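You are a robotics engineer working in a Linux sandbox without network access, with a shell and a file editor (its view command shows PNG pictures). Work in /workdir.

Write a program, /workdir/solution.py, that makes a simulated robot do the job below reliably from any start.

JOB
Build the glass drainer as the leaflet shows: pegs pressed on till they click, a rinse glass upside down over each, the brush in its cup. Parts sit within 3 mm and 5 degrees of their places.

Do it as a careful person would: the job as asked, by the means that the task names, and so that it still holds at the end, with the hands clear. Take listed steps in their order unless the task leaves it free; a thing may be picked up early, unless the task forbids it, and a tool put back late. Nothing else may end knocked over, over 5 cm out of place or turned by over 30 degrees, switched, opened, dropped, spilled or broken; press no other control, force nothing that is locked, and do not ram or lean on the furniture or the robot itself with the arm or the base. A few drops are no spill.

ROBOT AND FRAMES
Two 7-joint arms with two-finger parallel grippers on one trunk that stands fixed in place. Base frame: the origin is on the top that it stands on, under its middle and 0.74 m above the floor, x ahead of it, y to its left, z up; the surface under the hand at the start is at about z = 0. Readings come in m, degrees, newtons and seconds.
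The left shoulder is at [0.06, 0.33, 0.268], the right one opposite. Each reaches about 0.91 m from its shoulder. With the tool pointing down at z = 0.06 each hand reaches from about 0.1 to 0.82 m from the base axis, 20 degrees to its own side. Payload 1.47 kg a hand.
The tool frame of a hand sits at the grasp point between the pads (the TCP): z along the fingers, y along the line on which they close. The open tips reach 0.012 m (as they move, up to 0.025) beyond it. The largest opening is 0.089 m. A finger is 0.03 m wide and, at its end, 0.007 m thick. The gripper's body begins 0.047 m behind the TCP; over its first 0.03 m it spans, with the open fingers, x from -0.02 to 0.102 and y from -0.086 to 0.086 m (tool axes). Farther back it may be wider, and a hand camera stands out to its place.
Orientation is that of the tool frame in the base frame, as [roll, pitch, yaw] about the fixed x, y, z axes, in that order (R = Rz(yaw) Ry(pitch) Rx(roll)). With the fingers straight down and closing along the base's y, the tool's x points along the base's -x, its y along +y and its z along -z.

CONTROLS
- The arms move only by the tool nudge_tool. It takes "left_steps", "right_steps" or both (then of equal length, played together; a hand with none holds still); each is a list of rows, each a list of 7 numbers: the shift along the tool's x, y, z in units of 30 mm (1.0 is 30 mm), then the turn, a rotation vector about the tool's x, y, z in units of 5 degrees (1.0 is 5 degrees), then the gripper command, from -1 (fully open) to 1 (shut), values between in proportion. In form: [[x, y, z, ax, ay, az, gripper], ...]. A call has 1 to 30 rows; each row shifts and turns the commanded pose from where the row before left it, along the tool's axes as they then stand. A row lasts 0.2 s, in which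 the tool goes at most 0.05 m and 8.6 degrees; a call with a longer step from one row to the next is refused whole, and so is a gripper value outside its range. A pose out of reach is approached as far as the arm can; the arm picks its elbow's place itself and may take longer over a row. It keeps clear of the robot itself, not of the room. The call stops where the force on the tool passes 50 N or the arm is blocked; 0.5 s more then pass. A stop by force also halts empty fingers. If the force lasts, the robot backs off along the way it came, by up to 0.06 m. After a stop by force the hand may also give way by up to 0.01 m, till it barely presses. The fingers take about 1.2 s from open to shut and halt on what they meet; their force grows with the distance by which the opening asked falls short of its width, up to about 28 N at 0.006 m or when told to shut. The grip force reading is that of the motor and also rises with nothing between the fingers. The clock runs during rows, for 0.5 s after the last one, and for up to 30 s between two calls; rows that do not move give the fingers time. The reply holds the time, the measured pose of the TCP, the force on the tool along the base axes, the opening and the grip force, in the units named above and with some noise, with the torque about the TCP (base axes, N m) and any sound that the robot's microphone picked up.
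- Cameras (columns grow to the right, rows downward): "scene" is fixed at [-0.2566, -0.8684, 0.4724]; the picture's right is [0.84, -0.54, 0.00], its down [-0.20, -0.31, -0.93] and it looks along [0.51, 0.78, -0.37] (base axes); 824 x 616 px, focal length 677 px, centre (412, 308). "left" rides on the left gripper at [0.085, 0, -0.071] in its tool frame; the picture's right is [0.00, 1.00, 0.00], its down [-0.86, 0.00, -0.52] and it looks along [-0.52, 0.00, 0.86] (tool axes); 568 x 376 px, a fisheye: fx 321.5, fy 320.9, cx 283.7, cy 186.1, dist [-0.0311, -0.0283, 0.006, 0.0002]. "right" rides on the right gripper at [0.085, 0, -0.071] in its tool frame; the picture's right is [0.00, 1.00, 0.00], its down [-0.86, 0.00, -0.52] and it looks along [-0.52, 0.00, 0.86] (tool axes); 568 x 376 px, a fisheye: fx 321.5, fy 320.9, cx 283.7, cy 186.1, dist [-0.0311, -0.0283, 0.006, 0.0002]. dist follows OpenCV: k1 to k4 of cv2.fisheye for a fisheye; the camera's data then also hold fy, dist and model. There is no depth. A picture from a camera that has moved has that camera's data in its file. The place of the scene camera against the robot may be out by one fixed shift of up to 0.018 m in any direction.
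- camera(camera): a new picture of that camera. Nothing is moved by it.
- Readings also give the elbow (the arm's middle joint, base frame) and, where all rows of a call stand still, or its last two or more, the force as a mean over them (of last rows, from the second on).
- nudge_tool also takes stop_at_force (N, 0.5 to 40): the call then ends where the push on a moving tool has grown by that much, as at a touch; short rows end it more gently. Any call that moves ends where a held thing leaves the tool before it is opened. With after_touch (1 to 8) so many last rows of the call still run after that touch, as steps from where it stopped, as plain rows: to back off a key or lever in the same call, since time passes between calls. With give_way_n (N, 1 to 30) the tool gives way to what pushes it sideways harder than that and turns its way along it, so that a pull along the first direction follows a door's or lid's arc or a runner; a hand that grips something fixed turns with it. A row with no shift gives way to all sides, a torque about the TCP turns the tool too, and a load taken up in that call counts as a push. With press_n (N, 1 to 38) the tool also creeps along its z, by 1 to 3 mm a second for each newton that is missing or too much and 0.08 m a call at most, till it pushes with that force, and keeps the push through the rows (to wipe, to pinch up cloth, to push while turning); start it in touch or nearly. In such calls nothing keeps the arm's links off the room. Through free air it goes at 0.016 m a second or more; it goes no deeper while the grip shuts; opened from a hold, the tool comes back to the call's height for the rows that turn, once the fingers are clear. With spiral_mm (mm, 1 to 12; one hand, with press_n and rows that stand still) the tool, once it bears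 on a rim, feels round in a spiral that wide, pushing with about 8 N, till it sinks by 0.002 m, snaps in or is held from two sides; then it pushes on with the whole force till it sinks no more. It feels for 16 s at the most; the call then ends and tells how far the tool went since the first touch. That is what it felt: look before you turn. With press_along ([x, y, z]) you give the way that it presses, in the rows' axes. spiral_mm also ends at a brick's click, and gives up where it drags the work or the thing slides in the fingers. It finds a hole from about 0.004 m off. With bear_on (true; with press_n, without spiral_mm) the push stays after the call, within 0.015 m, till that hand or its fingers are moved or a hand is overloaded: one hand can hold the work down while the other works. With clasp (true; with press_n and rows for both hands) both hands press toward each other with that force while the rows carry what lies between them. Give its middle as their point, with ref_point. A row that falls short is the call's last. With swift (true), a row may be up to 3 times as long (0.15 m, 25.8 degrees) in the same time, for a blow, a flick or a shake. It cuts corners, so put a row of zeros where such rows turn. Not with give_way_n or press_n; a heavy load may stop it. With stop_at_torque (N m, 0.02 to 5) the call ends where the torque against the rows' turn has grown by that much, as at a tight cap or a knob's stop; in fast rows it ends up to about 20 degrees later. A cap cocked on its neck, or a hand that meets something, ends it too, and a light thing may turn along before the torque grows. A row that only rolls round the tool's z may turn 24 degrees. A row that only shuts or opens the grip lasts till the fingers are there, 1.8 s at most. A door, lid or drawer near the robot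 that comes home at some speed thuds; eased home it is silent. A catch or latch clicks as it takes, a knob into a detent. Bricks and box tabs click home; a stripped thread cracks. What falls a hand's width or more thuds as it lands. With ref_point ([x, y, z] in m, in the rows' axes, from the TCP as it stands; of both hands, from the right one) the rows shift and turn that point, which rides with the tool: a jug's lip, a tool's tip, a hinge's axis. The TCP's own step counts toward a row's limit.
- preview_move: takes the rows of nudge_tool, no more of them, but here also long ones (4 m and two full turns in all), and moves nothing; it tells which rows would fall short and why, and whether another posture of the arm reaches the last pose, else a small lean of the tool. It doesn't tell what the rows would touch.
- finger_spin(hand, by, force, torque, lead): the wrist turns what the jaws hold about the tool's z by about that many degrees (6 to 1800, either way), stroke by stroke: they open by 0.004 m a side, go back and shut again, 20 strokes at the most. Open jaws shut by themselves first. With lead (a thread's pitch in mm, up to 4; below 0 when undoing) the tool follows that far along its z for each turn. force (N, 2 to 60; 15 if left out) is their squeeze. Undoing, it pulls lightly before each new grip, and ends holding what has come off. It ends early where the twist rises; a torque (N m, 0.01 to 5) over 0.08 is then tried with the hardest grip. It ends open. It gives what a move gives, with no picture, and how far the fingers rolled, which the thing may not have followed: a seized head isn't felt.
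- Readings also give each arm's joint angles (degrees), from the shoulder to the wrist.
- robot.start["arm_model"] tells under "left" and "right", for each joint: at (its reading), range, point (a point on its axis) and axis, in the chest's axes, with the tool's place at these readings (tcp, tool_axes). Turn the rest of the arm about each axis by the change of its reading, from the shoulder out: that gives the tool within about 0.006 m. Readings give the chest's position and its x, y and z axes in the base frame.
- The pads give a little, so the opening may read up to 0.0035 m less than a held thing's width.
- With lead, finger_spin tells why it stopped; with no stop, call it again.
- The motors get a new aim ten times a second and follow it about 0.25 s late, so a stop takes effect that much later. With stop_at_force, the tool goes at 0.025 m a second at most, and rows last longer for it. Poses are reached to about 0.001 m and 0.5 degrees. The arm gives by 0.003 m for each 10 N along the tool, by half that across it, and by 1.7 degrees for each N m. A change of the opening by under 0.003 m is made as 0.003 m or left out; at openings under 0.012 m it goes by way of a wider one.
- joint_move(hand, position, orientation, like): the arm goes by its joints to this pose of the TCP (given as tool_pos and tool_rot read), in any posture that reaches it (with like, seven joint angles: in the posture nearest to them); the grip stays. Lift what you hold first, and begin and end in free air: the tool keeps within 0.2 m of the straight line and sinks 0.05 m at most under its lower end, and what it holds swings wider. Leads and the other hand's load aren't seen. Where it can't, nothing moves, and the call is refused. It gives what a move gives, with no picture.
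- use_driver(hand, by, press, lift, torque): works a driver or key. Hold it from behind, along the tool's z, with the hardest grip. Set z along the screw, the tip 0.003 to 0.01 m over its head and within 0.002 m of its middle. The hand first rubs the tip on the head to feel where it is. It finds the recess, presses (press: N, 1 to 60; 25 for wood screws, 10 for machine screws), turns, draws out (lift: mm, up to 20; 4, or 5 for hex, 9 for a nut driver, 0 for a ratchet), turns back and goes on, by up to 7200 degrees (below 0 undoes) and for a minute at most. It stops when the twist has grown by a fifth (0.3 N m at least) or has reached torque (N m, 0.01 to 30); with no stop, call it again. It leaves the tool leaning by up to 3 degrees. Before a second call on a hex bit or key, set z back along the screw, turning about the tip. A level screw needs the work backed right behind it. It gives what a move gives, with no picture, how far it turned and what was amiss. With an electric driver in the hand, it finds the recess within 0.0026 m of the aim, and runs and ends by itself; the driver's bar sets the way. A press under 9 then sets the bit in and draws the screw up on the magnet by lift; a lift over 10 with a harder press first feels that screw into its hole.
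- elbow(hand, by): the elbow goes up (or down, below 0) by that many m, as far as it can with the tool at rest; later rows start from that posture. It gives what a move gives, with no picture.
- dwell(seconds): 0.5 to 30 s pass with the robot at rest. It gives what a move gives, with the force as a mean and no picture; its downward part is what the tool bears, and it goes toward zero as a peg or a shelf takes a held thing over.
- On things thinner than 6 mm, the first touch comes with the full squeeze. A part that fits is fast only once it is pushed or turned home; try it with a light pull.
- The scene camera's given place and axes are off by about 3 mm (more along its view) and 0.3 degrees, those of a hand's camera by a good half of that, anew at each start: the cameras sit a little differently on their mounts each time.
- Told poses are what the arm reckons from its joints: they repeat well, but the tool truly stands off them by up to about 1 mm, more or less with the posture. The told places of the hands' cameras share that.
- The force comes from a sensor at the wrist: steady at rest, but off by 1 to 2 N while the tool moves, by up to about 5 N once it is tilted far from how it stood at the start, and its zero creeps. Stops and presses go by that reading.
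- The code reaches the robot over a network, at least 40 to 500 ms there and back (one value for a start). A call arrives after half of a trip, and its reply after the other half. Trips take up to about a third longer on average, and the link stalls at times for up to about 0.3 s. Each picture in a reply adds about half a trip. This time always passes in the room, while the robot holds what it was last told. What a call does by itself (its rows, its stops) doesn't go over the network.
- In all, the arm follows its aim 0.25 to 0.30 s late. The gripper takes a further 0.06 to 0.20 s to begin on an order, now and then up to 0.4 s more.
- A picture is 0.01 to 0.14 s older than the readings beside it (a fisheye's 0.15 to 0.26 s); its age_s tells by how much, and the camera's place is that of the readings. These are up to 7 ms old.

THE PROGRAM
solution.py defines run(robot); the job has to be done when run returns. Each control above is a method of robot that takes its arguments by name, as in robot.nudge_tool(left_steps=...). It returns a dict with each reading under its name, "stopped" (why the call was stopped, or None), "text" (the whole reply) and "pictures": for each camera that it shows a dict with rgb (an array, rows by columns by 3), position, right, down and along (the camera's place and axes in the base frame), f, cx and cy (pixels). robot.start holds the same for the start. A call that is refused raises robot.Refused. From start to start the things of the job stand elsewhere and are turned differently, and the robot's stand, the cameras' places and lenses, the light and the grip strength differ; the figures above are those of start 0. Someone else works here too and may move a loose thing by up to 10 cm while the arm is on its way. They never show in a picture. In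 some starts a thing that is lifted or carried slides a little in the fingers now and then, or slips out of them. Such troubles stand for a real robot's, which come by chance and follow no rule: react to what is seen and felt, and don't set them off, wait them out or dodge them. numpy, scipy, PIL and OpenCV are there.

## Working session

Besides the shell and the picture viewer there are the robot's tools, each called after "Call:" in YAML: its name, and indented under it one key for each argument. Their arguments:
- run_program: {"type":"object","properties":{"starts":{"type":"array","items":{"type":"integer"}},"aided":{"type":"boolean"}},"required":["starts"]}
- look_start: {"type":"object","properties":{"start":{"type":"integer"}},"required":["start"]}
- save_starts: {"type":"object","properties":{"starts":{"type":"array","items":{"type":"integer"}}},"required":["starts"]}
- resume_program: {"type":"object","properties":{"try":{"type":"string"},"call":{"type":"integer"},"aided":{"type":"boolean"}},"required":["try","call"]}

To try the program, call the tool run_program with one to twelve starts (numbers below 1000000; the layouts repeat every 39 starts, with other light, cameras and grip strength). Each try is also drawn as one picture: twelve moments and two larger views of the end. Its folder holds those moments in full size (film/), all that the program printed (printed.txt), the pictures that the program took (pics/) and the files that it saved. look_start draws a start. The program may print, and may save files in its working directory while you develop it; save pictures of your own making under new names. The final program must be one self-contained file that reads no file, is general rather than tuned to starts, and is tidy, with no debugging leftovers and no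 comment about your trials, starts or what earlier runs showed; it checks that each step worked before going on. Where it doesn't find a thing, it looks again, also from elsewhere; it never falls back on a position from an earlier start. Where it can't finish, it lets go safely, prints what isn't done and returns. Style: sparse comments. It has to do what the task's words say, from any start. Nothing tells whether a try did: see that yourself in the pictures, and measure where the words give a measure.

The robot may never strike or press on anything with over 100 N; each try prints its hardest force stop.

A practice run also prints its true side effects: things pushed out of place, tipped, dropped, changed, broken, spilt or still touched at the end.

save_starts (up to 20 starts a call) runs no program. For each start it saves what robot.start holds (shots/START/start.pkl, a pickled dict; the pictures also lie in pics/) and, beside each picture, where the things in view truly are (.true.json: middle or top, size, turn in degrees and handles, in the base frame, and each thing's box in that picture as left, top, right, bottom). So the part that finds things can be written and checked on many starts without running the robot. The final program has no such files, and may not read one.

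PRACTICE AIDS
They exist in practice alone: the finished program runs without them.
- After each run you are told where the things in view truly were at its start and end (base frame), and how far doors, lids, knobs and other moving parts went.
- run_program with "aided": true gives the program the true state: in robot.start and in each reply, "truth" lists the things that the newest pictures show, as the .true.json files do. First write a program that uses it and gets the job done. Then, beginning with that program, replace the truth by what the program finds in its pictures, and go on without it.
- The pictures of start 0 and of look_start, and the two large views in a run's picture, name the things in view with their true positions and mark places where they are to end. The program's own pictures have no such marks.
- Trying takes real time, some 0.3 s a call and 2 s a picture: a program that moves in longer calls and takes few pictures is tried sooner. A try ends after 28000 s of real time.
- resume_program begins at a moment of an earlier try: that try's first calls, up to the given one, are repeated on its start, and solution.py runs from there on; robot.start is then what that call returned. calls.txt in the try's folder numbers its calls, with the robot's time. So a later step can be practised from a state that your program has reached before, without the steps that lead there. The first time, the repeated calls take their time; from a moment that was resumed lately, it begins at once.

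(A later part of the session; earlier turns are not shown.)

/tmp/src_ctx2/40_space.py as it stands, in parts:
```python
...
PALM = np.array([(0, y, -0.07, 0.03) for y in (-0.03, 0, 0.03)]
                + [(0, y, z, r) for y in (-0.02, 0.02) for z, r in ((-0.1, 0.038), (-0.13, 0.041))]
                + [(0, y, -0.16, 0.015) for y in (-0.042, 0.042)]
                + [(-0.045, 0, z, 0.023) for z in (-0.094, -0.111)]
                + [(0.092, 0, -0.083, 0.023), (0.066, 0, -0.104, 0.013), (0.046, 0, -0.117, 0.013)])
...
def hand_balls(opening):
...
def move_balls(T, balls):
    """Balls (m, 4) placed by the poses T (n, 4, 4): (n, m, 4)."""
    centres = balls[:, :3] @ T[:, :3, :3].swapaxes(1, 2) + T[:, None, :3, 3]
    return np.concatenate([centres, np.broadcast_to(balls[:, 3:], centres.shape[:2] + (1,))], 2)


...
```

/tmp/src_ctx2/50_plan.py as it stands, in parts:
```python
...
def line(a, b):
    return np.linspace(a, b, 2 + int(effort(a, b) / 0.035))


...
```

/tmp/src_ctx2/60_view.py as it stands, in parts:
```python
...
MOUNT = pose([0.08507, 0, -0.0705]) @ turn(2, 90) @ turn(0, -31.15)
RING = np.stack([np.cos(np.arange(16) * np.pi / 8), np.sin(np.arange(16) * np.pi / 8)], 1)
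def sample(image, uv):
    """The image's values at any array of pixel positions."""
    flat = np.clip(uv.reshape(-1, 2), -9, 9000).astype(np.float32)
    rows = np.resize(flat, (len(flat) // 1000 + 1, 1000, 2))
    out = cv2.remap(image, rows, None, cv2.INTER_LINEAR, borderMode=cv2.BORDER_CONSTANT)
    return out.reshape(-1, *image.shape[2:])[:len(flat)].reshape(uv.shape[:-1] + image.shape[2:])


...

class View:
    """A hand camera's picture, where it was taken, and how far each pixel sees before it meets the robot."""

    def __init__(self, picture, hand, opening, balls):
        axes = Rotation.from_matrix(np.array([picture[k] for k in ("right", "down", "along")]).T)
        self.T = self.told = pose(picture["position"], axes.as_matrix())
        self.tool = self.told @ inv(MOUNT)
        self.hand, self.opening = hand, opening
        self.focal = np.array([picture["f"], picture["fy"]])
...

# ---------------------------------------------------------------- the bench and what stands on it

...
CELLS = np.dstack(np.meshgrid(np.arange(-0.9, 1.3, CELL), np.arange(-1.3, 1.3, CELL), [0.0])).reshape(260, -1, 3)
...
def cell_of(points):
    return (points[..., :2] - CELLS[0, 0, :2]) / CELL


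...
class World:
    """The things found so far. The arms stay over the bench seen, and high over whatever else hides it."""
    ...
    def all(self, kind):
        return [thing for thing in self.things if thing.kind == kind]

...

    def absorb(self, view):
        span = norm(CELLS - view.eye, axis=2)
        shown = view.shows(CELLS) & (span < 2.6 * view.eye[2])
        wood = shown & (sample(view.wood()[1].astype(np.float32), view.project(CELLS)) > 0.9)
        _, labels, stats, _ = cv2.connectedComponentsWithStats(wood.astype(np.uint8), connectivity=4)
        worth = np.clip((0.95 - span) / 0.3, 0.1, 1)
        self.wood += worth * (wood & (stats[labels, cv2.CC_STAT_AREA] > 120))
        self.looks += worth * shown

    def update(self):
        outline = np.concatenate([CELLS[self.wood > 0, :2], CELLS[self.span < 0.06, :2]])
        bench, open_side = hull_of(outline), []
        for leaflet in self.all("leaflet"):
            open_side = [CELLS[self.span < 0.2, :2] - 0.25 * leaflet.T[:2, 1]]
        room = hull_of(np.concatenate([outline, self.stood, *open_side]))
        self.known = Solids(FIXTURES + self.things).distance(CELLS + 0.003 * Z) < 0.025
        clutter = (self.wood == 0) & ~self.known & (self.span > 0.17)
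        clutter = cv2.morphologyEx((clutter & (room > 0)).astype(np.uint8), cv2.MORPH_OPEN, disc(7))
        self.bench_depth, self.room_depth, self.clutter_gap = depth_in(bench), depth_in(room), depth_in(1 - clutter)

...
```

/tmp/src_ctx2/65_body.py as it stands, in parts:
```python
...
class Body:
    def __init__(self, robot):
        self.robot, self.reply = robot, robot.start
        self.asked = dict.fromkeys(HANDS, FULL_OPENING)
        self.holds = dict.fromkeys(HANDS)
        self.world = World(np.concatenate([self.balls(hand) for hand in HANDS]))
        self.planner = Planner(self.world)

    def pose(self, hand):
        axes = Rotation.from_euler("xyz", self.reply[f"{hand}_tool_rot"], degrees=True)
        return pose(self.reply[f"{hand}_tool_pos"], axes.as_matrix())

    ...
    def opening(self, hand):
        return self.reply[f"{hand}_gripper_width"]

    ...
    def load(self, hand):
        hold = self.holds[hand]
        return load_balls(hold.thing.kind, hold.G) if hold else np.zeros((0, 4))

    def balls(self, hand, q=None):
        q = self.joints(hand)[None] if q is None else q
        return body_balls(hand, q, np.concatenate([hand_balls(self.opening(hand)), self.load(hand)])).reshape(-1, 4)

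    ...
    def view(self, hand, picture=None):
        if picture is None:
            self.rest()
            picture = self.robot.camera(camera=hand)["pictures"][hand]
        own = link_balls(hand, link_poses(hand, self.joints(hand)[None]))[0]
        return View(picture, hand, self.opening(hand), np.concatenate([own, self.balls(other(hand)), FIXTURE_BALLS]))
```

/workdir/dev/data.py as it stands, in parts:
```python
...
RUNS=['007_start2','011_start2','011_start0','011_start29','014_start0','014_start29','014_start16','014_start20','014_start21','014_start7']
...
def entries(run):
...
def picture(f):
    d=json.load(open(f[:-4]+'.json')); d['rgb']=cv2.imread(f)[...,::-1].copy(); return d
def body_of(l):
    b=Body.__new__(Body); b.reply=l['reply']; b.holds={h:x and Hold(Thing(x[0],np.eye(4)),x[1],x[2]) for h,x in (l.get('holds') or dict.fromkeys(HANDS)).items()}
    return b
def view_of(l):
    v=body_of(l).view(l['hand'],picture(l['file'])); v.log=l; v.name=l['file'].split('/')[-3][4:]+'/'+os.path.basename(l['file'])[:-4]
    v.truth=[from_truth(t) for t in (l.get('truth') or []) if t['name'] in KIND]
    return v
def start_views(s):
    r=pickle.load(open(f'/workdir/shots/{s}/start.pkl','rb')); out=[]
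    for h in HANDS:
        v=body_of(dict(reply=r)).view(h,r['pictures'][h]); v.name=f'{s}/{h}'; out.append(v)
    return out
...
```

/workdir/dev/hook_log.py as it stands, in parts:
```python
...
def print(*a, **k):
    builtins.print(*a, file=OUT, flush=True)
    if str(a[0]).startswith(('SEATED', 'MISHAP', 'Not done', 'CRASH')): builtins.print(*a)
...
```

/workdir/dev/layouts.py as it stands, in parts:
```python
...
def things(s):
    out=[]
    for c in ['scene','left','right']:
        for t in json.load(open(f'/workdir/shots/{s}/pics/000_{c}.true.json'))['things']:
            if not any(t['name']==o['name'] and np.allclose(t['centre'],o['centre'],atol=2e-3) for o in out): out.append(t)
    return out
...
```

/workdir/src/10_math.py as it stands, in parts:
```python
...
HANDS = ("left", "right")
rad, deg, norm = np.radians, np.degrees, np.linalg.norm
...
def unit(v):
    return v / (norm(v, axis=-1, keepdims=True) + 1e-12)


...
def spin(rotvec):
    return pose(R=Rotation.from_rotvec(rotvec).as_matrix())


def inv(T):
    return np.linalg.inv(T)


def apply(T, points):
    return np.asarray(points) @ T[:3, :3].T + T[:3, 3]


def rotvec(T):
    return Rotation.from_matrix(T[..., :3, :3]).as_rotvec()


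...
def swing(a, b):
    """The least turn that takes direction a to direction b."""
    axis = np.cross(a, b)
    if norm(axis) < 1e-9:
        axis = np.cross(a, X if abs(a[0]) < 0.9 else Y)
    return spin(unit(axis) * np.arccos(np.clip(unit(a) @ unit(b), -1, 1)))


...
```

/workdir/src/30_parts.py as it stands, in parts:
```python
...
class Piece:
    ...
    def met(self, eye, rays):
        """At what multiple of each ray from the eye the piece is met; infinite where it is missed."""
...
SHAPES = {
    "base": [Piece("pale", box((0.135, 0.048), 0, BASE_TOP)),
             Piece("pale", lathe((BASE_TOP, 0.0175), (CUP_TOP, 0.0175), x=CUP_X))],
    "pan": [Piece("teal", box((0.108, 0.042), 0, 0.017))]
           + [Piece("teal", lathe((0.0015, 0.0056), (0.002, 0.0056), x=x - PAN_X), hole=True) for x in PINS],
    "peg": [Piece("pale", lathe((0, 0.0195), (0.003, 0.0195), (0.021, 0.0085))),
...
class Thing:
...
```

View /workdir/view/a.jpg

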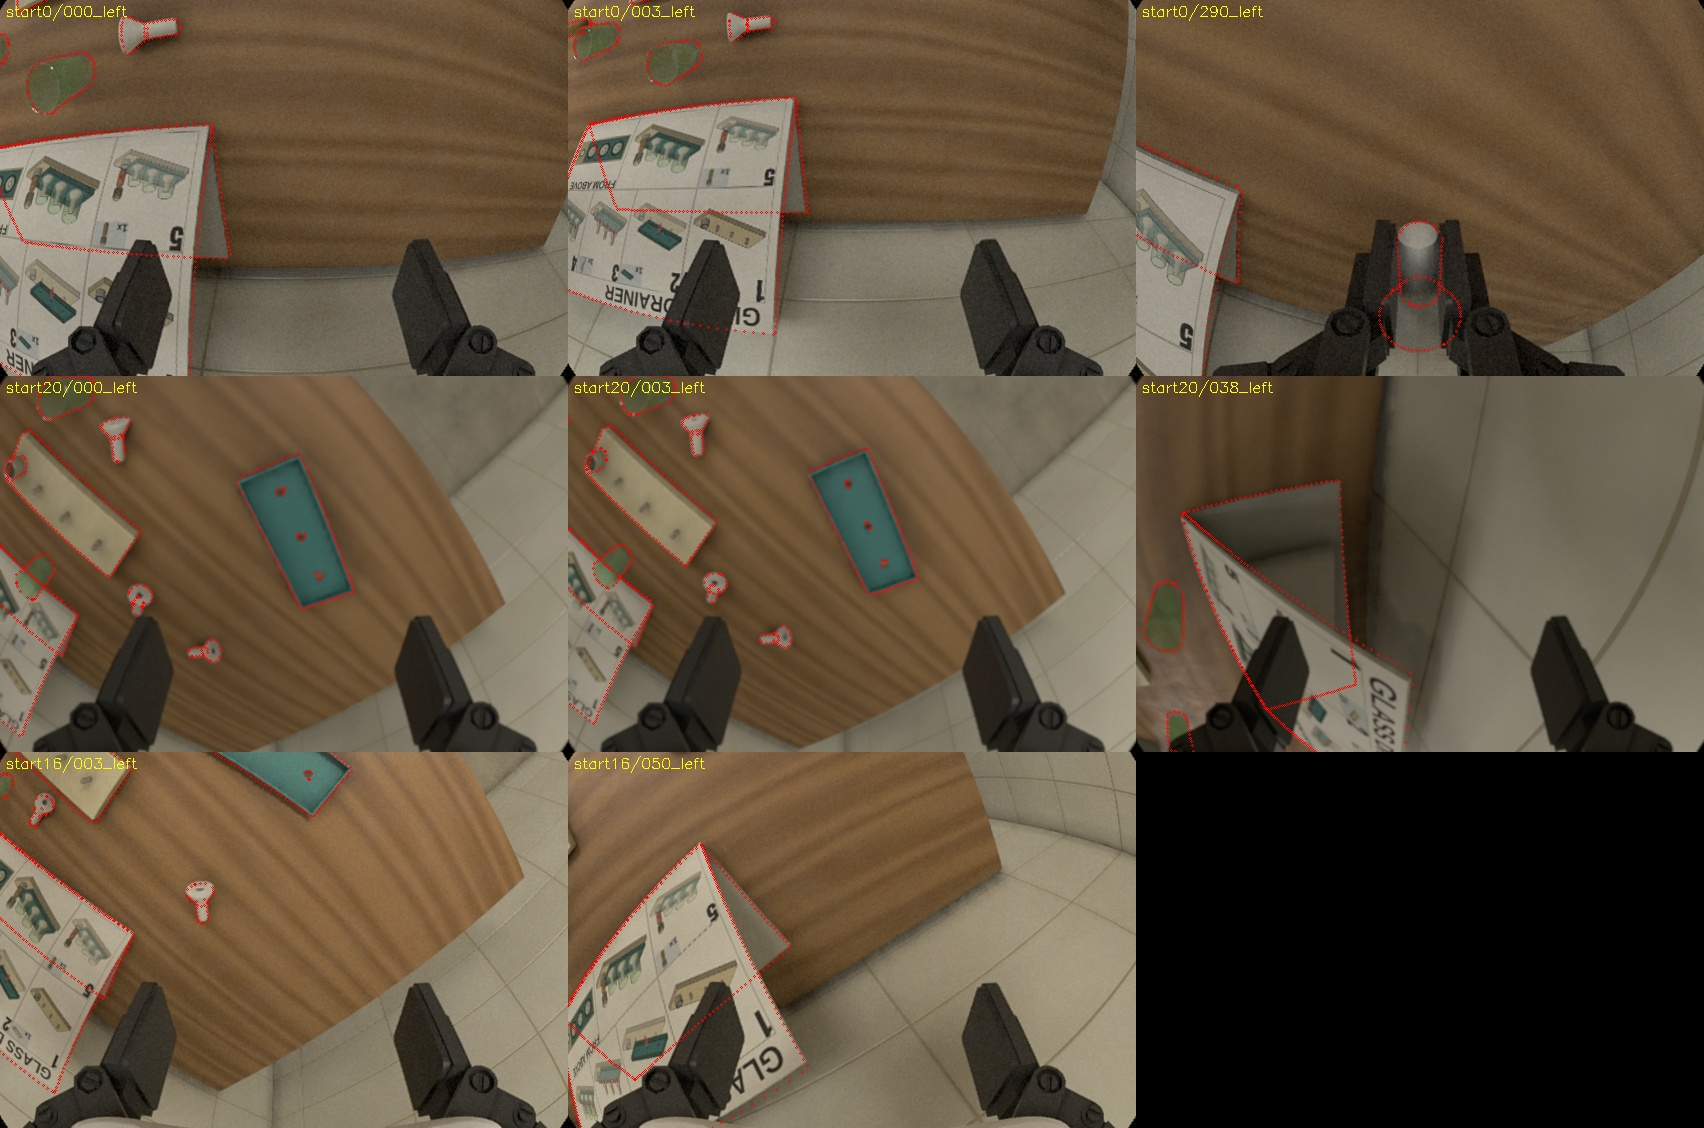

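```bash
cd /workdir; python3 - <<'E'
s=open('src/60_view.py').read()
a=s.index("class View:"); b=s.index("# ---------------------------------------------------------------- the bench and what")
s=s[:a]+'''def soft(x):
    return np.clip(x + 0.5, 0, 1)


class Camera:
    """A hand camera: its lens, how it sits off its told place, and the chroma in which it shows the bench."""

    def __init__(self, picture):
        self.focal, self.centre = np.array([picture["f"], picture["fy"]]), np.array([picture["cx"], picture["cy"]])
        self.bend = [*picture["dist"][::-1], 1]
        self.error, self.tones = np.eye(4), []
        rows, columns = np.shape(picture["rgb"])[:2]
        flat = (np.dstack(np.meshgrid(np.arange(columns), np.arange(rows))) - self.centre) / self.focal
        angles = np.linspace(0, 1.35, 200)
        angle = np.interp(norm(flat, axis=2), angles * np.polyval(self.bend, angles ** 2), angles)
        self.rays = np.dstack([unit(flat) * np.sin(angle)[..., None], np.cos(angle)]).astype(np.float32)

    def project(self, p):
        r = np.hypot(p[..., 0], p[..., 1]) + 1e-12
        angle = np.minimum(np.arctan2(r, p[..., 2]), 1.35)
        return p[..., :2] * (angle * np.polyval(self.bend, angle ** 2) / r)[..., None] * self.focal + self.centre

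    def tone(self, chroma):
        brown = chroma[(chroma > (0.26, 0.35)).all(1) & (chroma < (0.7, 0.9)).all(1)]
        if len(brown) > 0.04 * len(chroma):
            self.tones.append(np.median(brown, 0))
        return np.median(self.tones or [(0.34, 0.51)], 0).astype(np.float32)


class View:
    """A hand camera's picture as maps of the kit's colours, with the robot's own body masked out."""

    def __init__(self, camera, picture, opening, balls):
        axes = Rotation.from_matrix(np.array([picture[k] for k in ("right", "down", "along")]).T)
        self.camera, self.told = camera, pose(picture["position"], axes.as_matrix())
        log = np.log(cv2.GaussianBlur(np.asarray(picture["rgb"], np.float32), (0, 0), 1.2) + 3)
        self.light, self.free = log[..., 1], np.ones(log.shape[:2], np.float32)
        self.free[:2] = self.free[-12:] = self.free[:, :2] = self.free[:, -2:] = 0
        self.mask(balls)
        self.mask(move_balls(self.told[None] @ inv(MOUNT), hand_balls(opening)[len(PALM):] + (0, 0, 0, 0.002))[0])
        chroma = log[..., :2] - log[..., 1:]
        red, yellow = np.moveaxis(chroma - camera.tone(chroma[self.free > 0][::7]), 2, 0)
        # Shade and glare on the bench move its chroma along a line; green is the way off that line.
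        green = 0.35 * yellow - red
        solid, vivid = soft((green - 0.075) / 0.08), soft((green - 0.23) / 0.08)
        teal = soft((-yellow - 0.22) / 0.15) * soft((green - 0.35) / 0.15)
        tan = soft((green - 0.025) / 0.04) * soft((yellow - 0.04) / 0.1) * soft((0.14 - green) / 0.06)
        self.chroma = np.dstack([green, 0.4 * yellow])
        self.colours = {"solid": solid, "pale": solid * (1 - vivid), "green": vivid * (1 - teal), "teal": teal, "tan": tan}

    @property
    def T(self):
        return self.told @ self.camera.error

    @property
    def eye(self):
        return self.T[:3, 3]

    def project(self, points):
        T = self.T
        return self.camera.project((points - T[:3, 3]) @ T[:3, :3])

    def mask(self, balls):
        for centre, radius in zip(apply(inv(self.T), balls[:, :3]), balls[:, 3]):
            if norm(centre) > 1.05 * radius and unit(centre)[2] > 0.1:
                across = swing(Z, centre)[:3, :2].T * np.tan(np.arcsin(radius / norm(centre)))
                outline = self.camera.project(unit(centre) + RING @ across)
                cv2.fillPoly(self.free, [np.round(outline).astype(np.int32)], 0.0)

    def shows(self, points):
        """Whether the points are in the picture and clear of the robot."""
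        return sample(self.free, self.project(points)) > 0.99

    def edges(self, uv, normals, colour, reach):
        """How far along each normal the colour ends, in pixels, and how plainly (0 to 1)."""
        t = np.arange(-reach - 5, reach + 6)
        at = uv[:, None] + t[:, None] * normals[:, None]
        own, chroma, free = (sample(image, at) for image in (self.colours[colour], self.chroma, self.free))
        step = np.clip(own[:, :-6] - own[:, 6:], 0, 1) * free[:, :-6] * free[:, 6:]
        slope, t = step * norm(chroma[:, 4:-2] - chroma[:, 2:-4], axis=2), t[3:-3]
        best = np.argmax(np.sqrt(slope) * step * (abs(t) <= reach) / (1 + (t / (1.5 * reach)) ** 2), 1)
        weight = slope ** 2 * (abs(t - t[best, None]) <= 2)
        return weight @ t / (weight.sum(1) + 1e-12), step[np.arange(len(uv)), best]


'''+s[b:]
a=s.index("    def absorb"); b=s.index("    def update")
s=s[:a]+'''    def absorb(self, view):
        span = norm(CELLS - view.eye, axis=2)
        shown = view.shows(CELLS) & (span < 2.6 * view.eye[2])
        wood = shown & (sample(view.colours["solid"], view.project(CELLS)) < 0.2)
        _, labels, stats, _ = cv2.connectedComponentsWithStats(wood.astype(np.uint8), connectivity=4)
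        worth = np.clip((0.95 - span) / 0.3, 0.1, 1)
        self.wood += worth * (wood & (stats[labels, cv2.CC_STAT_AREA] > 120))
        self.looks += worth * shown

    def backs(self, eye, rays):
        """Whether the rays end on the bench."""
        ends = eye + rays * (eye[2] / np.maximum(-rays[..., 2:], 1e-3))
        return sample(self.bench_depth, cell_of(ends)) > 0.015

'''+s[b:]
open('src/60_view.py','w').write(s)
s=open('src/65_body.py').read()
s=s.replace("return View(picture, hand, self.opening(hand),","return View(self.cameras[hand], picture, self.opening(hand),")
s=s.replace("        self.world = World(np","        self.cameras = {hand: Camera(robot.start[\"pictures\"][hand]) for hand in HANDS}\n        self.world = World(np")
open('src/65_body.py','w').write(s)
s=open('dev/data.py').read()
s=s.replace("def body_of(l):\n    b=Body.__new__(Body);","CAMS={}\ndef body_of(l,key=None,pic=None):\n    b=Body.__new__(Body);b.cameras={h:CAMS.setdefault(key,None) or Camera(pic) for h in [key[1]]}; CAMS[key]=b.cameras[key[1]];")
s=s.replace("v=body_of(l).view(l['hand'],picture(l['file']));","p=picture(l['file']); v=body_of(l,(l['file'].split('/')[-3],l['hand']),p).view(l['hand'],p); v.rgb=p['rgb']; v.hand=l['hand'];")
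s=s.replace("v=body_of(dict(reply=r)).view(h,r['pictures'][h]);","p=r['pictures'][h]; v=body_of(dict(reply=r),(s,h),p).view(h,p); v.rgb=p['rgb']; v.hand=h;")
open('dev/data.py','w').write(s)
E
cat > src/70_fit.py <<'E'


# ---------------------------------------------------------------- fitting shapes to pictures

ON_BENCH = np.array([0.02, 0.02, 0, 0, 0, 0.3])
IN_HAND = np.array([0.004, 0.0002, 0.003, 0.003, 0.06, 0.003])
CAMERA_PLAY = np.array([0.0012, 0.0012, 0.0015, 0.002, 0.002, 0.002])


def meet(things, eye, rays, skip=None):
    """For each ray: at what multiple of it the things are first met, and in which colour."""
    at, colour = np.full(len(rays), np.inf), np.full(len(rays), "", "U5")
    for thing in things:
        local, turned = apply(inv(thing.T), eye), rays @ thing.T[:3, :3]
        for piece in SHAPES[thing.kind]:
            if not piece.hole and (thing, piece) != skip:
                new = piece.met(local, turned)
                colour[new < at], at = piece.colour, np.minimum(at, new)
    return at, colour


class Outline:
    """The points of a thing's outline that a view can show, and how far off the picture has them."""

    def __init__(self, view, thing, others, reach=3):
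        self.view, self.whole, eye, rows = view, 0, view.eye, []
        local = apply(inv(thing.T), eye)
        for piece in SHAPES[thing.kind]:
            points, out = piece.outline(local, 0.014 * norm(local - piece.centre))
            points, out = apply(thing.T, points), out @ thing.T[:3, :3].T
            rays = points - eye + out * 0.009 * norm(points - eye, axis=1)[:, None]
            needed = not piece.hole and piece.colour != "tan"
            keep = np.isinf(meet([thing] * (not piece.hole), eye, rays, (thing, piece))[0])
            self.whole += needed * keep.sum()
            keep &= view.shows(points) & view.shows(eye + rays)
            if keep.any():
                points, out, rays = points[keep], out[keep], rays[keep]
                at, colour = meet([t for t in others if t is not thing], eye, rays)
                uv = view.project(points)
                normals = (view.project(points + 1e-4 * out) - uv) / 1e-4
                offset, strength = view.edges(uv, unit(normals), piece.colour, reach)
                keep = (at > 1) & (colour != piece.colour)
                columns = points, out, norm(normals, axis=1), offset, strength, needed & np.isinf(at)
                rows.append(np.column_stack(columns)[keep])
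        rows = np.concatenate(rows or [np.zeros((0, 10))])
        self.points, self.out = rows[:, :3], rows[:, 3:6]
        self.scale, self.offset, self.strength, self.bare = rows[:, 6:].T
        self.matched = (self.strength > 0.4) & (abs(self.offset) < 1.2 + 0.0012 * self.scale)

    def verdict(self, world):
        """The share of the outline that ought to stand out from the bench, and the share of that which does."""
        due = (self.bare > 0) & world.backs(self.view.eye, self.points - self.view.eye)
        return due.sum() / max(self.whole, 1), (self.matched & due).sum() / max(due.sum(), 1)

    def slopes(self, frame):
        """Pixels that each point moves outward for each shift along and turn about the frame's axes."""
        out = self.out @ frame[:3, :3]
        return np.hstack([out, np.cross(apply(inv(frame), self.points), out)]) * self.scale[:, None]


class Group:
    """Things that move as one, by about this much along and about a frame's axes."""

    def __init__(self, things, frame=None, play=ON_BENCH):
        self.things, self.play = things, play
        self.frame = pose(things[0].middle) if frame is None else frame


def screw(values):
    return pose(values[:3]) @ spin(values[3:])


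def fit(groups, views, others, reaches=(10, 6, 4, 3), cameras=()):
    """Moves the groups, and the given cameras on their mounts, until the outlines lie on the pictures' edges."""
    play = np.array([group.play for group in groups] + [CAMERA_PLAY] * len(cameras))
    total = np.zeros(play.size)
    for reach in reaches:
        rows, offsets, weights, spreads = [np.zeros((0, play.size))], [], [], []
        for (i, group), view in itertools.product(enumerate(groups), views):
            for thing in group.things:
                outline = Outline(view, thing, others, reach)
                row = np.zeros((len(outline.points), *play.shape))
                row[:, i] = outline.slopes(group.frame)
                if view.camera in cameras:
                    row[:, len(groups) + cameras.index(view.camera)] = -outline.slopes(view.T)
                rows.append((row * play).reshape(-1, play.size))
                offsets += list(outline.offset)
                weights += list(outline.strength * (outline.strength > 0.3))
                spreads += list(np.hypot(0.8, 0.0005 * outline.scale))
        J, offsets, weights, spreads = np.concatenate(rows), np.array(offsets), np.array(weights), np.array(spreads)
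        step = np.zeros(play.size)
        for width in (reach, reach / 2, 1.5, 1.5, 1.5):
            w = 0.2 * weights / spreads ** 2 / (1 + ((offsets - J @ step) / (max(width, 1.5) * spreads)) ** 2) ** 2
            step = np.linalg.solve(J.T * w @ J + np.eye(play.size), J.T * w @ offsets - total)
        total += step
        moves = [screw(values) for values in step.reshape(-1, 6) * play]
        for group, move in zip(groups, moves):
            for thing in group.things:
                thing.T = group.frame @ move @ inv(group.frame) @ thing.T
        for camera, move in zip(cameras, moves[len(groups):]):
            camera.error = camera.error @ move
E
cat > /tmp/a.py <<'E'
import sys; sys.path.insert(0,'/workdir/dev')
from data import *
import time,copy
for r in RUNS:
    L=[l for l in entries(r)]
    k=next((i for i,l in enumerate(L) if l['who'][1] not in('begin','look')),len(L))
    V=[view_of(l) for l in L[:k]]
    tr=[]
    for v in V:
        for t in v.truth:
            if not any(norm(t.middle-o.middle)<.02 and o.kind==t.kind for o in tr): tr.append(t)
    for cal in (0,1):
        th=[Thing(t.kind,t.T.copy()) for t in tr]; t0=time.time()
        cams=[CAMS[r,h] for h in HANDS]
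        fit([Group([t]) for t in th],V,th,cameras=cams if cal else [])
        print(r,len(V),'%.1fs'%(time.time()-t0),' '.join('%s%s'%(t.kind[:2],np.round((t.middle-o.middle)[:2]*1000,1).tolist()) for t,o in sorted(zip(th,tr),key=lambda p:p[0].kind)))
    print('    ',[np.r_[c.error[:3,3]*1000,deg(rotvec(c.error))].round(2).tolist() for c in cams])
E
python3 /tmp/a.py
```

```text
007_start2 11 1.0s ba[0.6, 0.3] br[1.1, -0.2] gl[-1.9, -1.1] gl[1.0, -1.5] gl[-0.3, -1.2] le[-0.1, -0.4] pa[-1.1, -1.4] pe[-1.1, 0.5] pe[-0.7, -0.9] pe[-0.7, -0.9]
007_start2 11 0.7s ba[0.1, -0.6] br[0.7, -0.1] gl[-1.7, -2.3] gl[-0.6, -3.0] gl[1.7, -1.6] le[-0.9, -0.8] pa[0.2, -0.1] pe[-1.2, 0.7] pe[-0.5, -0.0] pe[-0.7, 0.2]
     [[1.42, -0.46, -1.06, -0.15, 0.04, 0.0], [0.03, -0.98, 0.92, 0.02, -0.06, -0.03]]
011_start2 11 0.6s ba[0.6, 0.2] br[1.2, -0.5] gl[-1.7, -1.5] gl[1.1, -2.2] gl[-0.4, -1.8] le[-0.1, -0.5] pa[-0.3, -2.2] pe[-1.1, 0.4] pe[-0.8, -0.9] pe[-0.7, -1.0]
011_start2 11 0.6s ba[0.2, -0.8] br[0.4, -1.3] gl[-0.7, -2.4] gl[-0.5, -2.6] gl[0.1, -2.0] le[-1.1, -1.5] pa[0.3, -1.6] pe[-0.8, -0.0] pe[-0.2, -0.2] pe[-0.2, -0.6]
     [[1.13, -0.41, -0.27, -0.15, 0.0, 0.05], [-0.24, -1.02, 0.63, 0.02, -0.1, 0.04]]
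011_start0 14 1.0s ba[-0.0, -4.4] br[-0.8, -4.5] gl[-0.6, -4.7] gl[-0.9, -3.7] gl[3.4, 1.5] le[-0.6, -4.2] pa[1.6, 1.3] pe[0.1, 0.5] pe[-1.7, -2.5] pe[-0.5, 0.7]
011_start0 14 0.8s ba[0.4, -1.8] br[-0.4, -0.9] gl[-0.7, -2.6] gl[-0.2, -1.4] gl[2.4, -0.5] le[-0.5, -2.1] pa[1.7, 0.2] pe[-0.4, -0.5] pe[-1.4, -2.0] pe[-0.6, -0.3]
     [[0.33, -0.58, 0.57, -0.05, 0.06, 0.11], [2.36, 0.14, 1.76, -0.0, 0.04, 0.15]]
011_start29 12 1.2s ba[0.6, 2.5] br[1.3, 1.5] gl[4.8, 1.0] gl[1.3, 0.9] gl[1.2, 2.0] le[0.3, 1.8] pa[-3.2, -0.1] pe[0.8, 1.3] pe[0.8, 1.4] pe[-0.4, -0.0]
011_start29 12 1.0s ba[0.0, 1.4] br[0.3, 0.8] gl[-0.3, 1.9] gl[0.0, 0.8] gl[0.6, 0.3] le[-0.8, 0.5] pa[-2.0, -0.4] pe[-0.6, 0.6] pe[0.5, 1.1] pe[-1.4, -0.3]
     [[-0.45, -0.13, -0.95, 0.06, -0.06, 0.03], [0.95, -1.18, -0.78, 0.06, -0.12, -0.1]]
014_start0 16 1.0s ba[0.3, -0.1] br[-0.6, -4.5] gl[0.5, -2.4] gl[-0.3, -3.7] gl[-0.7, -3.4] le[-0.3, -3.7] pa[1.6, 1.5] pe[0.2, -0.6] pe[-0.0, -0.3] pe[-0.6, 0.3]
014_start0 16 1.2s ba[0.0, -1.1] br[-0.4, -1.1] gl[-0.3, -1.1] gl[0.2, -1.2] gl[0.3, -2.7] le[-0.1, -1.6] pa[1.9, -0.3] pe[0.1, -0.8] pe[-0.5, -1.1] pe[-0.8, -1.3]
     [[0.31, -0.34, 1.37, -0.03, 0.12, 0.13], [2.51, 0.08, 1.13, -0.04, 0.08, 0.16]]
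014_start29 13 1.0s ba[-0.2, 1.8] br[1.0, 1.3] gl[3.8, 1.1] gl[1.0, 1.1] gl[1.6, 2.3] le[-0.2, 1.1] pa[-4.0, -0.1] pe[-0.3, 0.8] pe[1.3, 1.2] pe[0.3, -2.1]
014_start29 13 1.1s ba[-0.1, 0.7] br[0.1, 0.2] gl[0.9, 1.3] gl[-0.5, -0.4] gl[0.3, 0.4] le[-0.4, 0.7] pa[-1.9, -0.5] pe[-0.2, -0.3] pe[0.5, -0.3] pe[-0.6, -0.7]
     [[-0.4, 0.6, -2.31, 0.02, -0.07, 0.07], [-0.46, -1.75, -0.76, 0.02, -0.02, -0.04]]
014_start16 16 1.3s ba[2.7, -2.6] br[4.9, -2.6] gl[-1.8, 4.5] gl[-0.0, 0.3] gl[-0.8, -1.9] le[-0.5, 3.4] pa[-1.4, -0.3] pe[-3.4, 0.7] pe[1.2, -3.0] pe[3.5, -1.8]
014_start16 16 0.9s ba[-0.3, -0.7] br[-0.4, -0.7] gl[-4.2, 5.4] gl[-3.7, -1.2] gl[-0.8, -0.2] le[0.1, 0.2] pa[0.3, -0.7] pe[-0.4, -1.1] pe[-0.9, -0.9] pe[-0.1, -0.6]
     [[-0.11, 2.27, -1.53, -0.05, 0.04, -0.18], [-0.14, 1.82, 5.42, -0.03, -0.01, -0.32]]
014_start20 12 0.9s ba[-1.0, -0.4] br[0.2, 1.0] gl[-0.1, -0.6] gl[-2.0, -0.1] gl[-0.5, -2.4] le[1.1, -0.3] pa[0.9, -0.1] pe[-1.5, -0.5] pe[-1.1, 0.7] pe[-0.8, -0.2]
014_start20 12 1.0s ba[-0.4, -0.8] br[-0.8, -0.6] gl[-0.1, -0.8] gl[-2.3, 1.2] gl[-0.9, -3.1] le[1.0, -0.2] pa[0.8, 0.2] pe[-1.6, -1.4] pe[-0.6, 0.3] pe[-0.9, -2.3]
     [[1.22, -1.47, 1.53, -0.08, -0.13, 0.18], [-0.74, 0.28, 1.36, -0.01, 0.08, -0.01]]
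014_start21 13 0.9s ba[2.9, -1.6] br[-3.7, -4.0] gl[-4.0, -2.2] gl[1.1, 2.6] gl[-0.2, -1.6] le[-0.0, -4.4] pa[-2.1, -0.3] pe[-2.9, 0.0] pe[2.1, -2.9] pe[2.6, -0.5]
014_start21 13 1.3s ba[-0.0, -0.6] br[-1.2, -1.4] gl[-2.3, -4.5] gl[-0.5, 1.4] gl[-1.6, -1.7] le[-0.3, -0.9] pa[1.3, 1.8] pe[-0.5, -0.3] pe[0.9, -0.3] pe[0.1, 0.7]
     [[1.35, 1.66, -0.14, -0.2, 0.04, 0.06], [2.68, -0.22, 1.09, 0.14, 0.11, -0.22]]
014_start7 16 1.1s ba[-0.5, -1.7] br[-1.3, 0.9] gl[-2.4, 0.8] gl[-2.7, -0.7] gl[-3.3, 2.5] le[-0.1, -0.2] pa[-0.4, -0.1] pe[-0.7, -1.1] pe[-0.6, -1.6] pe[0.6, -1.8]
014_start7 16 1.2s ba[-0.4, -0.7] br[-0.7, 0.7] gl[-0.7, 0.9] gl[-2.7, -2.1] gl[-3.4, 1.6] le[0.9, 0.8] pa[-0.1, 0.2] pe[-0.8, 0.4] pe[-0.8, -0.4] pe[1.0, -1.2]
     [[1.31, 0.62, 1.87, 0.06, 0.02, -0.16], [-0.05, 0.83, 0.48, 0.03, 0.2, -0.02]]
```

```bash
cd /workdir; cat > /tmp/a.py <<'E'
import sys; sys.path.insert(0,'/workdir/dev')
from data import *
import data
R={}; CAL={}
for r in RUNS:
    V=[view_of(l) for l in entries(r) if not any(l['holds'].values())]
    cams=[CAMS[r,h] for h in HANDS]; tot=np.zeros((2,6))
    for reach in (10,6,4,3):
      for ci,c in enumerate(cams):
        J=[];o=[];w=[]
        for v in V:
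            if v.camera is c:
                for t in v.truth:
                    if t.kind in('base','pan','peg') and not(t.kind=='peg' and t.up>.003):
                        O=Outline(v,t,v.truth,reach); J.append(-O.slopes(v.T)*CAMERA_PLAY); o.append(O.offset); w.append(O.strength*(O.strength>.3)/np.hypot(.8,.0007*O.scale)**2*.2)
        J,o,w=map(np.concatenate,(J,o,w)); s=np.zeros(6)
        for k in (reach,3,2,2):
            ww=w/(1+((o-J@s)/k)**2)**2; s=np.linalg.solve(J.T*ww@J+np.eye(6),J.T*ww@o-tot[ci])
        tot[ci]+=s; c.error=c.error@screw(s*CAMERA_PLAY)
    print(r,[np.r_[c.error[:3,3]*1000,deg(rotvec(c.error))].round(2).tolist() for c in cams])
    CAL[r]={h:c.error for h,c in zip(HANDS,cams)}
    for v in V:
        for t in v.truth:
            if t.kind!='base' and getattr(t,'up',0)>.003: continue
            O=Outline(v,t,v.truth,6); k=(O.strength>.4)&(O.bare>0) if t.kind!='brush' else O.strength>.3
            R.setdefault(t.kind,[]).append(np.column_stack([apply(inv(t.T),O.points),O.out@t.T[:3,:3],O.offset,O.scale,O.out])[k])
R={k:np.concatenate(x) for k,x in R.items()}
pickle.dump((R,CAL),open('/workdir/dev/res.pkl','wb'))
E
python3 /tmp/a.py; cat > /tmp/b.py <<'E'
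import pickle,numpy as np
R,_=pickle.load(open('/workdir/dev/res.pkl','rb'))
def st(x):
    out=[]
    for lo,hi in ((0,700),(700,1200),(1200,9000)):
        y=x[(x[:,7]>lo)&(x[:,7]<hi)]
        out.append('%5d %5.2fpx %5.2fmm iqr%4.1f'%(len(y),np.median(y[:,6]),np.median(y[:,6]/y[:,7])*1000,np.subtract(*np.percentile(y[:,6],[75,25]))) if len(y)>10 else ' '*28)
    return ' | '.join(out)
for k in ('base','pan'):
    x=R[k]
    for name,m in (('+x',(x[:,3]>.4)&(abs(x[:,4])<.05)),('-x',(x[:,3]<-.4)&(abs(x[:,4])<.05)),('+y',(x[:,4]>.4)&(abs(x[:,3])<.05)),('-y',(x[:,4]<-.4)&(abs(x[:,3])<.05))):
        for zn,mz in (('top',(x[:,2]>.016)&(x[:,2]<.0221)),('bot',x[:,2]<.001)): print(k,name,zn,st(x[m&mz]))
x=R['base']; print('cup',st(x[x[:,2]>.023]))
for k,zs in (('peg',[-1,.0001,.0031,.012,.0211,.04,.0521,.1]),('glass',[-1,.0001,.012,.024,.04,.055,.0719,.1]),('brush',[-1,.0001,.02,.04,.0621,.0701,.0761,.095,.1121,.2])):
    x=R[k]
    for a,b in zip(zs,zs[1:]): print(k,a,b,st(x[(x[:,2]>a)&(x[:,2]<=b)]))
E
python3 /tmp/b.py
```

```text
007_start2 [[1.47, 0.31, -0.94, -0.13, 0.06, 0.17], [0.2, -1.33, -0.38, -0.04, -0.15, 0.0]]
011_start2 [[1.46, 0.59, -0.94, -0.1, 0.11, 0.21], [0.65, -1.63, -0.29, -0.03, -0.18, 0.01]]
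011_start0 [[1.11, -0.39, 1.04, -0.09, 0.01, 0.05], [2.23, 0.68, -0.45, -0.11, 0.11, 0.06]]
011_start29 [[0.51, 0.78, -3.94, 0.01, -0.08, 0.08], [-0.51, -1.57, -0.74, 0.03, -0.03, -0.06]]
014_start0 [[0.62, -0.56, 1.64, -0.06, 0.1, 0.2], [1.98, 0.44, -0.08, -0.12, 0.08, 0.19]]
014_start29 [[0.02, 1.35, -4.3, -0.02, -0.06, 0.11], [-0.27, -2.27, -0.77, -0.02, -0.02, -0.06]]
014_start16 [[-1.26, 1.92, -2.31, -0.12, 0.15, -0.18], [-0.27, 0.95, 4.17, -0.2, -0.07, -0.19]]
014_start20 [[-0.36, -1.48, 1.38, -0.11, 0.02, 0.22], [-1.0, 0.02, 1.35, -0.09, 0.19, 0.01]]
014_start21 [[0.45, 2.51, 0.49, -0.11, 0.14, 0.1], [2.4, -1.56, 0.57, 0.08, 0.19, -0.21]]
014_start7 [[1.56, 1.18, -0.46, -0.02, -0.05, -0.09], [-0.3, 0.41, -0.91, -0.12, 0.18, 0.0]]
base +x top   154  0.47px  0.74mm iqr 0.6 |   306  0.39px  0.45mm iqr 0.8 |   222  2.16px  1.38mm iqr 1.2
base +x bot    26 -0.23px -0.38mm iqr 0.5 |   361  0.01px  0.01mm iqr 2.0 |    96  0.32px  0.26mm iqr 0.9
base -x top   231  0.35px  0.63mm iqr 0.9 |   410 -0.15px -0.17mm iqr 0.9 |   120  0.33px  0.26mm iqr 0.9
base -x bot    53 -0.21px -0.36mm iqr 1.8 |   161 -1.63px -1.56mm iqr 1.4 |   177 -0.57px -0.34mm iqr 2.4
base +y top   532 -0.05px -0.09mm iqr 1.0 |   582  0.61px  0.61mm iqr 1.8 |  1890  1.88px  1.18mm iqr 2.3
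base +y bot   365  0.33px  0.51mm iqr 0.8 |   633 -0.28px -0.30mm iqr 1.2 |   961 -0.99px -0.72mm iqr 1.5
base -y top   457  0.31px  0.51mm iqr 0.8 |   627 -0.04px -0.04mm iqr 0.9 |  2109  1.07px  0.68mm iqr 2.3
base -y bot   215 -0.41px -0.62mm iqr 0.4 |   610 -0.76px -0.92mm iqr 0.8 |   360 -0.98px -0.72mm iqr 1.8
pan +x top   124 -1.85px -3.18mm iqr 0.6 |    50 -0.95px -1.14mm iqr 0.6 |   366 -2.62px -1.92mm iqr 1.4
pan +x bot   165 -0.94px -1.55mm iqr 0.9 |    36 -0.79px -1.09mm iqr 0.6 |                             
pan -x top   231 -1.63px -2.73mm iqr 1.0 |    66 -0.03px -0.03mm iqr 1.3 |   295 -1.55px -1.17mm iqr 1.3
pan -x bot    85 -1.23px -2.10mm iqr 0.8 |    71 -1.11px -1.50mm iqr 1.5 |                             
pan +y top   360 -1.40px -2.33mm iqr 0.8 |   174 -1.64px -2.20mm iqr 1.0 |  1215 -0.05px -0.02mm iqr 0.7
pan +y bot   425 -0.89px -1.42mm iqr 0.9 |   149 -1.06px -1.42mm iqr 0.3 |                             
pan -y top   408 -1.20px -2.18mm iqr 1.2 |   161  0.23px  0.29mm iqr 1.1 |  1216 -0.31px -0.17mm iqr 1.2
pan -y bot   333 -0.95px -1.58mm iqr 0.6 |   142 -1.00px -1.36mm iqr 0.5 |                             
cup    90  0.22px  0.36mm iqr 0.9 |   175 -0.30px -0.27mm iqr 1.1 |   223 -0.28px -0.21mm iqr 1.4
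peg -1 0.0001   645  0.75px  1.39mm iqr 0.8 |   587  0.73px  0.78mm iqr 1.1 |  2368  0.79px  0.48mm iqr 1.1
peg 0.0001 0.0031   185  0.81px  1.44mm iqr 0.8 |   199  0.76px  0.79mm iqr 1.1 |  1494  1.02px  0.63mm iqr 1.7
peg 0.0031 0.012   176  0.90px  1.65mm iqr 0.7 |   259  0.93px  1.03mm iqr 0.9 |   486  1.04px  0.63mm iqr 1.9
peg 0.012 0.0211   247  1.47px  2.60mm iqr 1.4 |   304  1.17px  1.38mm iqr 1.3 |   506  1.51px  0.95mm iqr 2.2
peg 0.0211 0.04   390  1.06px  1.87mm iqr 0.7 |   475  1.00px  1.19mm iqr 0.8 |  1228  1.42px  0.83mm iqr 1.7
peg 0.04 0.0521   301  0.76px  1.32mm iqr 0.7 |   391  0.85px  0.99mm iqr 0.9 |  1290  1.04px  0.55mm iqr 1.7
peg 0.0521 0.1   231  0.33px  0.57mm iqr 0.7 |   253  0.57px  0.59mm iqr 0.9 |   978  0.85px  0.46mm iqr 1.7
glass -1 0.0001   730 -2.06px -3.58mm iqr 1.0 |  1280 -4.47px -4.61mm iqr 3.0 |   884 -6.27px -4.25mm iqr 2.0
glass 0.0001 0.012   241 -1.10px -1.92mm iqr 0.8 |   363 -1.62px -1.76mm iqr 1.4 |   233 -2.88px -2.06mm iqr 2.7
glass 0.012 0.024   234 -1.10px -1.90mm iqr 0.6 |   325 -1.52px -1.57mm iqr 1.2 |   249 -2.29px -1.71mm iqr 2.3
glass 0.024 0.04   287 -1.14px -1.95mm iqr 0.5 |   322 -1.39px -1.54mm iqr 1.2 |   391 -3.07px -2.09mm iqr 2.8
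glass 0.04 0.055   225 -0.91px -1.65mm iqr 0.7 |   225 -1.15px -1.24mm iqr 1.2 |   375 -2.46px -1.63mm iqr 2.2
glass 0.055 0.0719   215 -0.65px -1.13mm iqr 0.9 |   209 -1.15px -1.25mm iqr 1.6 |   392 -0.85px -0.53mm iqr 2.5
glass 0.0719 0.1   543 -0.45px -0.80mm iqr 0.9 |  1044 -0.50px -0.59mm iqr 1.3 |  1239 -0.29px -0.16mm iqr 1.8
brush -1 0.0001   166 -1.46px -2.53mm iqr 1.7 |   183 -1.27px -1.31mm iqr 2.4 |   127 -1.59px -1.23mm iqr 2.5
brush 0.0001 0.02   126 -1.39px -2.49mm iqr 1.2 |   170 -1.51px -1.58mm iqr 2.0 |   118 -0.77px -0.62mm iqr 2.4
brush 0.02 0.04   123 -0.98px -1.88mm iqr 0.9 |   122 -0.72px -0.77mm iqr 1.4 |   167 -0.15px -0.11mm iqr 1.8
brush 0.04 0.0621   148 -0.95px -1.84mm iqr 1.3 |   119 -0.69px -0.68mm iqr 1.7 |   229 -0.81px -0.60mm iqr 3.1
brush 0.0621 0.0701    34  1.75px  3.59mm iqr 4.7 |    22 -5.33px -5.82mm iqr 5.3 |    34 -6.94px -4.49mm iqr 4.3
brush 0.0701 0.0761    36 -1.39px -2.37mm iqr 1.7 |    97 -0.34px -0.42mm iqr 1.4 |    99 -2.92px -1.90mm iqr 4.1
brush 0.0761 0.095    50 -0.50px -0.80mm iqr 1.0 |   109  0.23px  0.23mm iqr 0.9 |   134 -0.13px -0.07mm iqr 2.4
brush 0.095 0.1121    45 -0.06px -0.10mm iqr 0.5 |   206  0.24px  0.27mm iqr 1.0 |   154  0.16px  0.09mm iqr 2.1
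brush 0.1121 0.2    37  0.34px  0.61mm iqr 0.5 |    41  0.29px  0.36mm iqr 1.2 |    57  0.83px  0.39mm iqr 2.0
```

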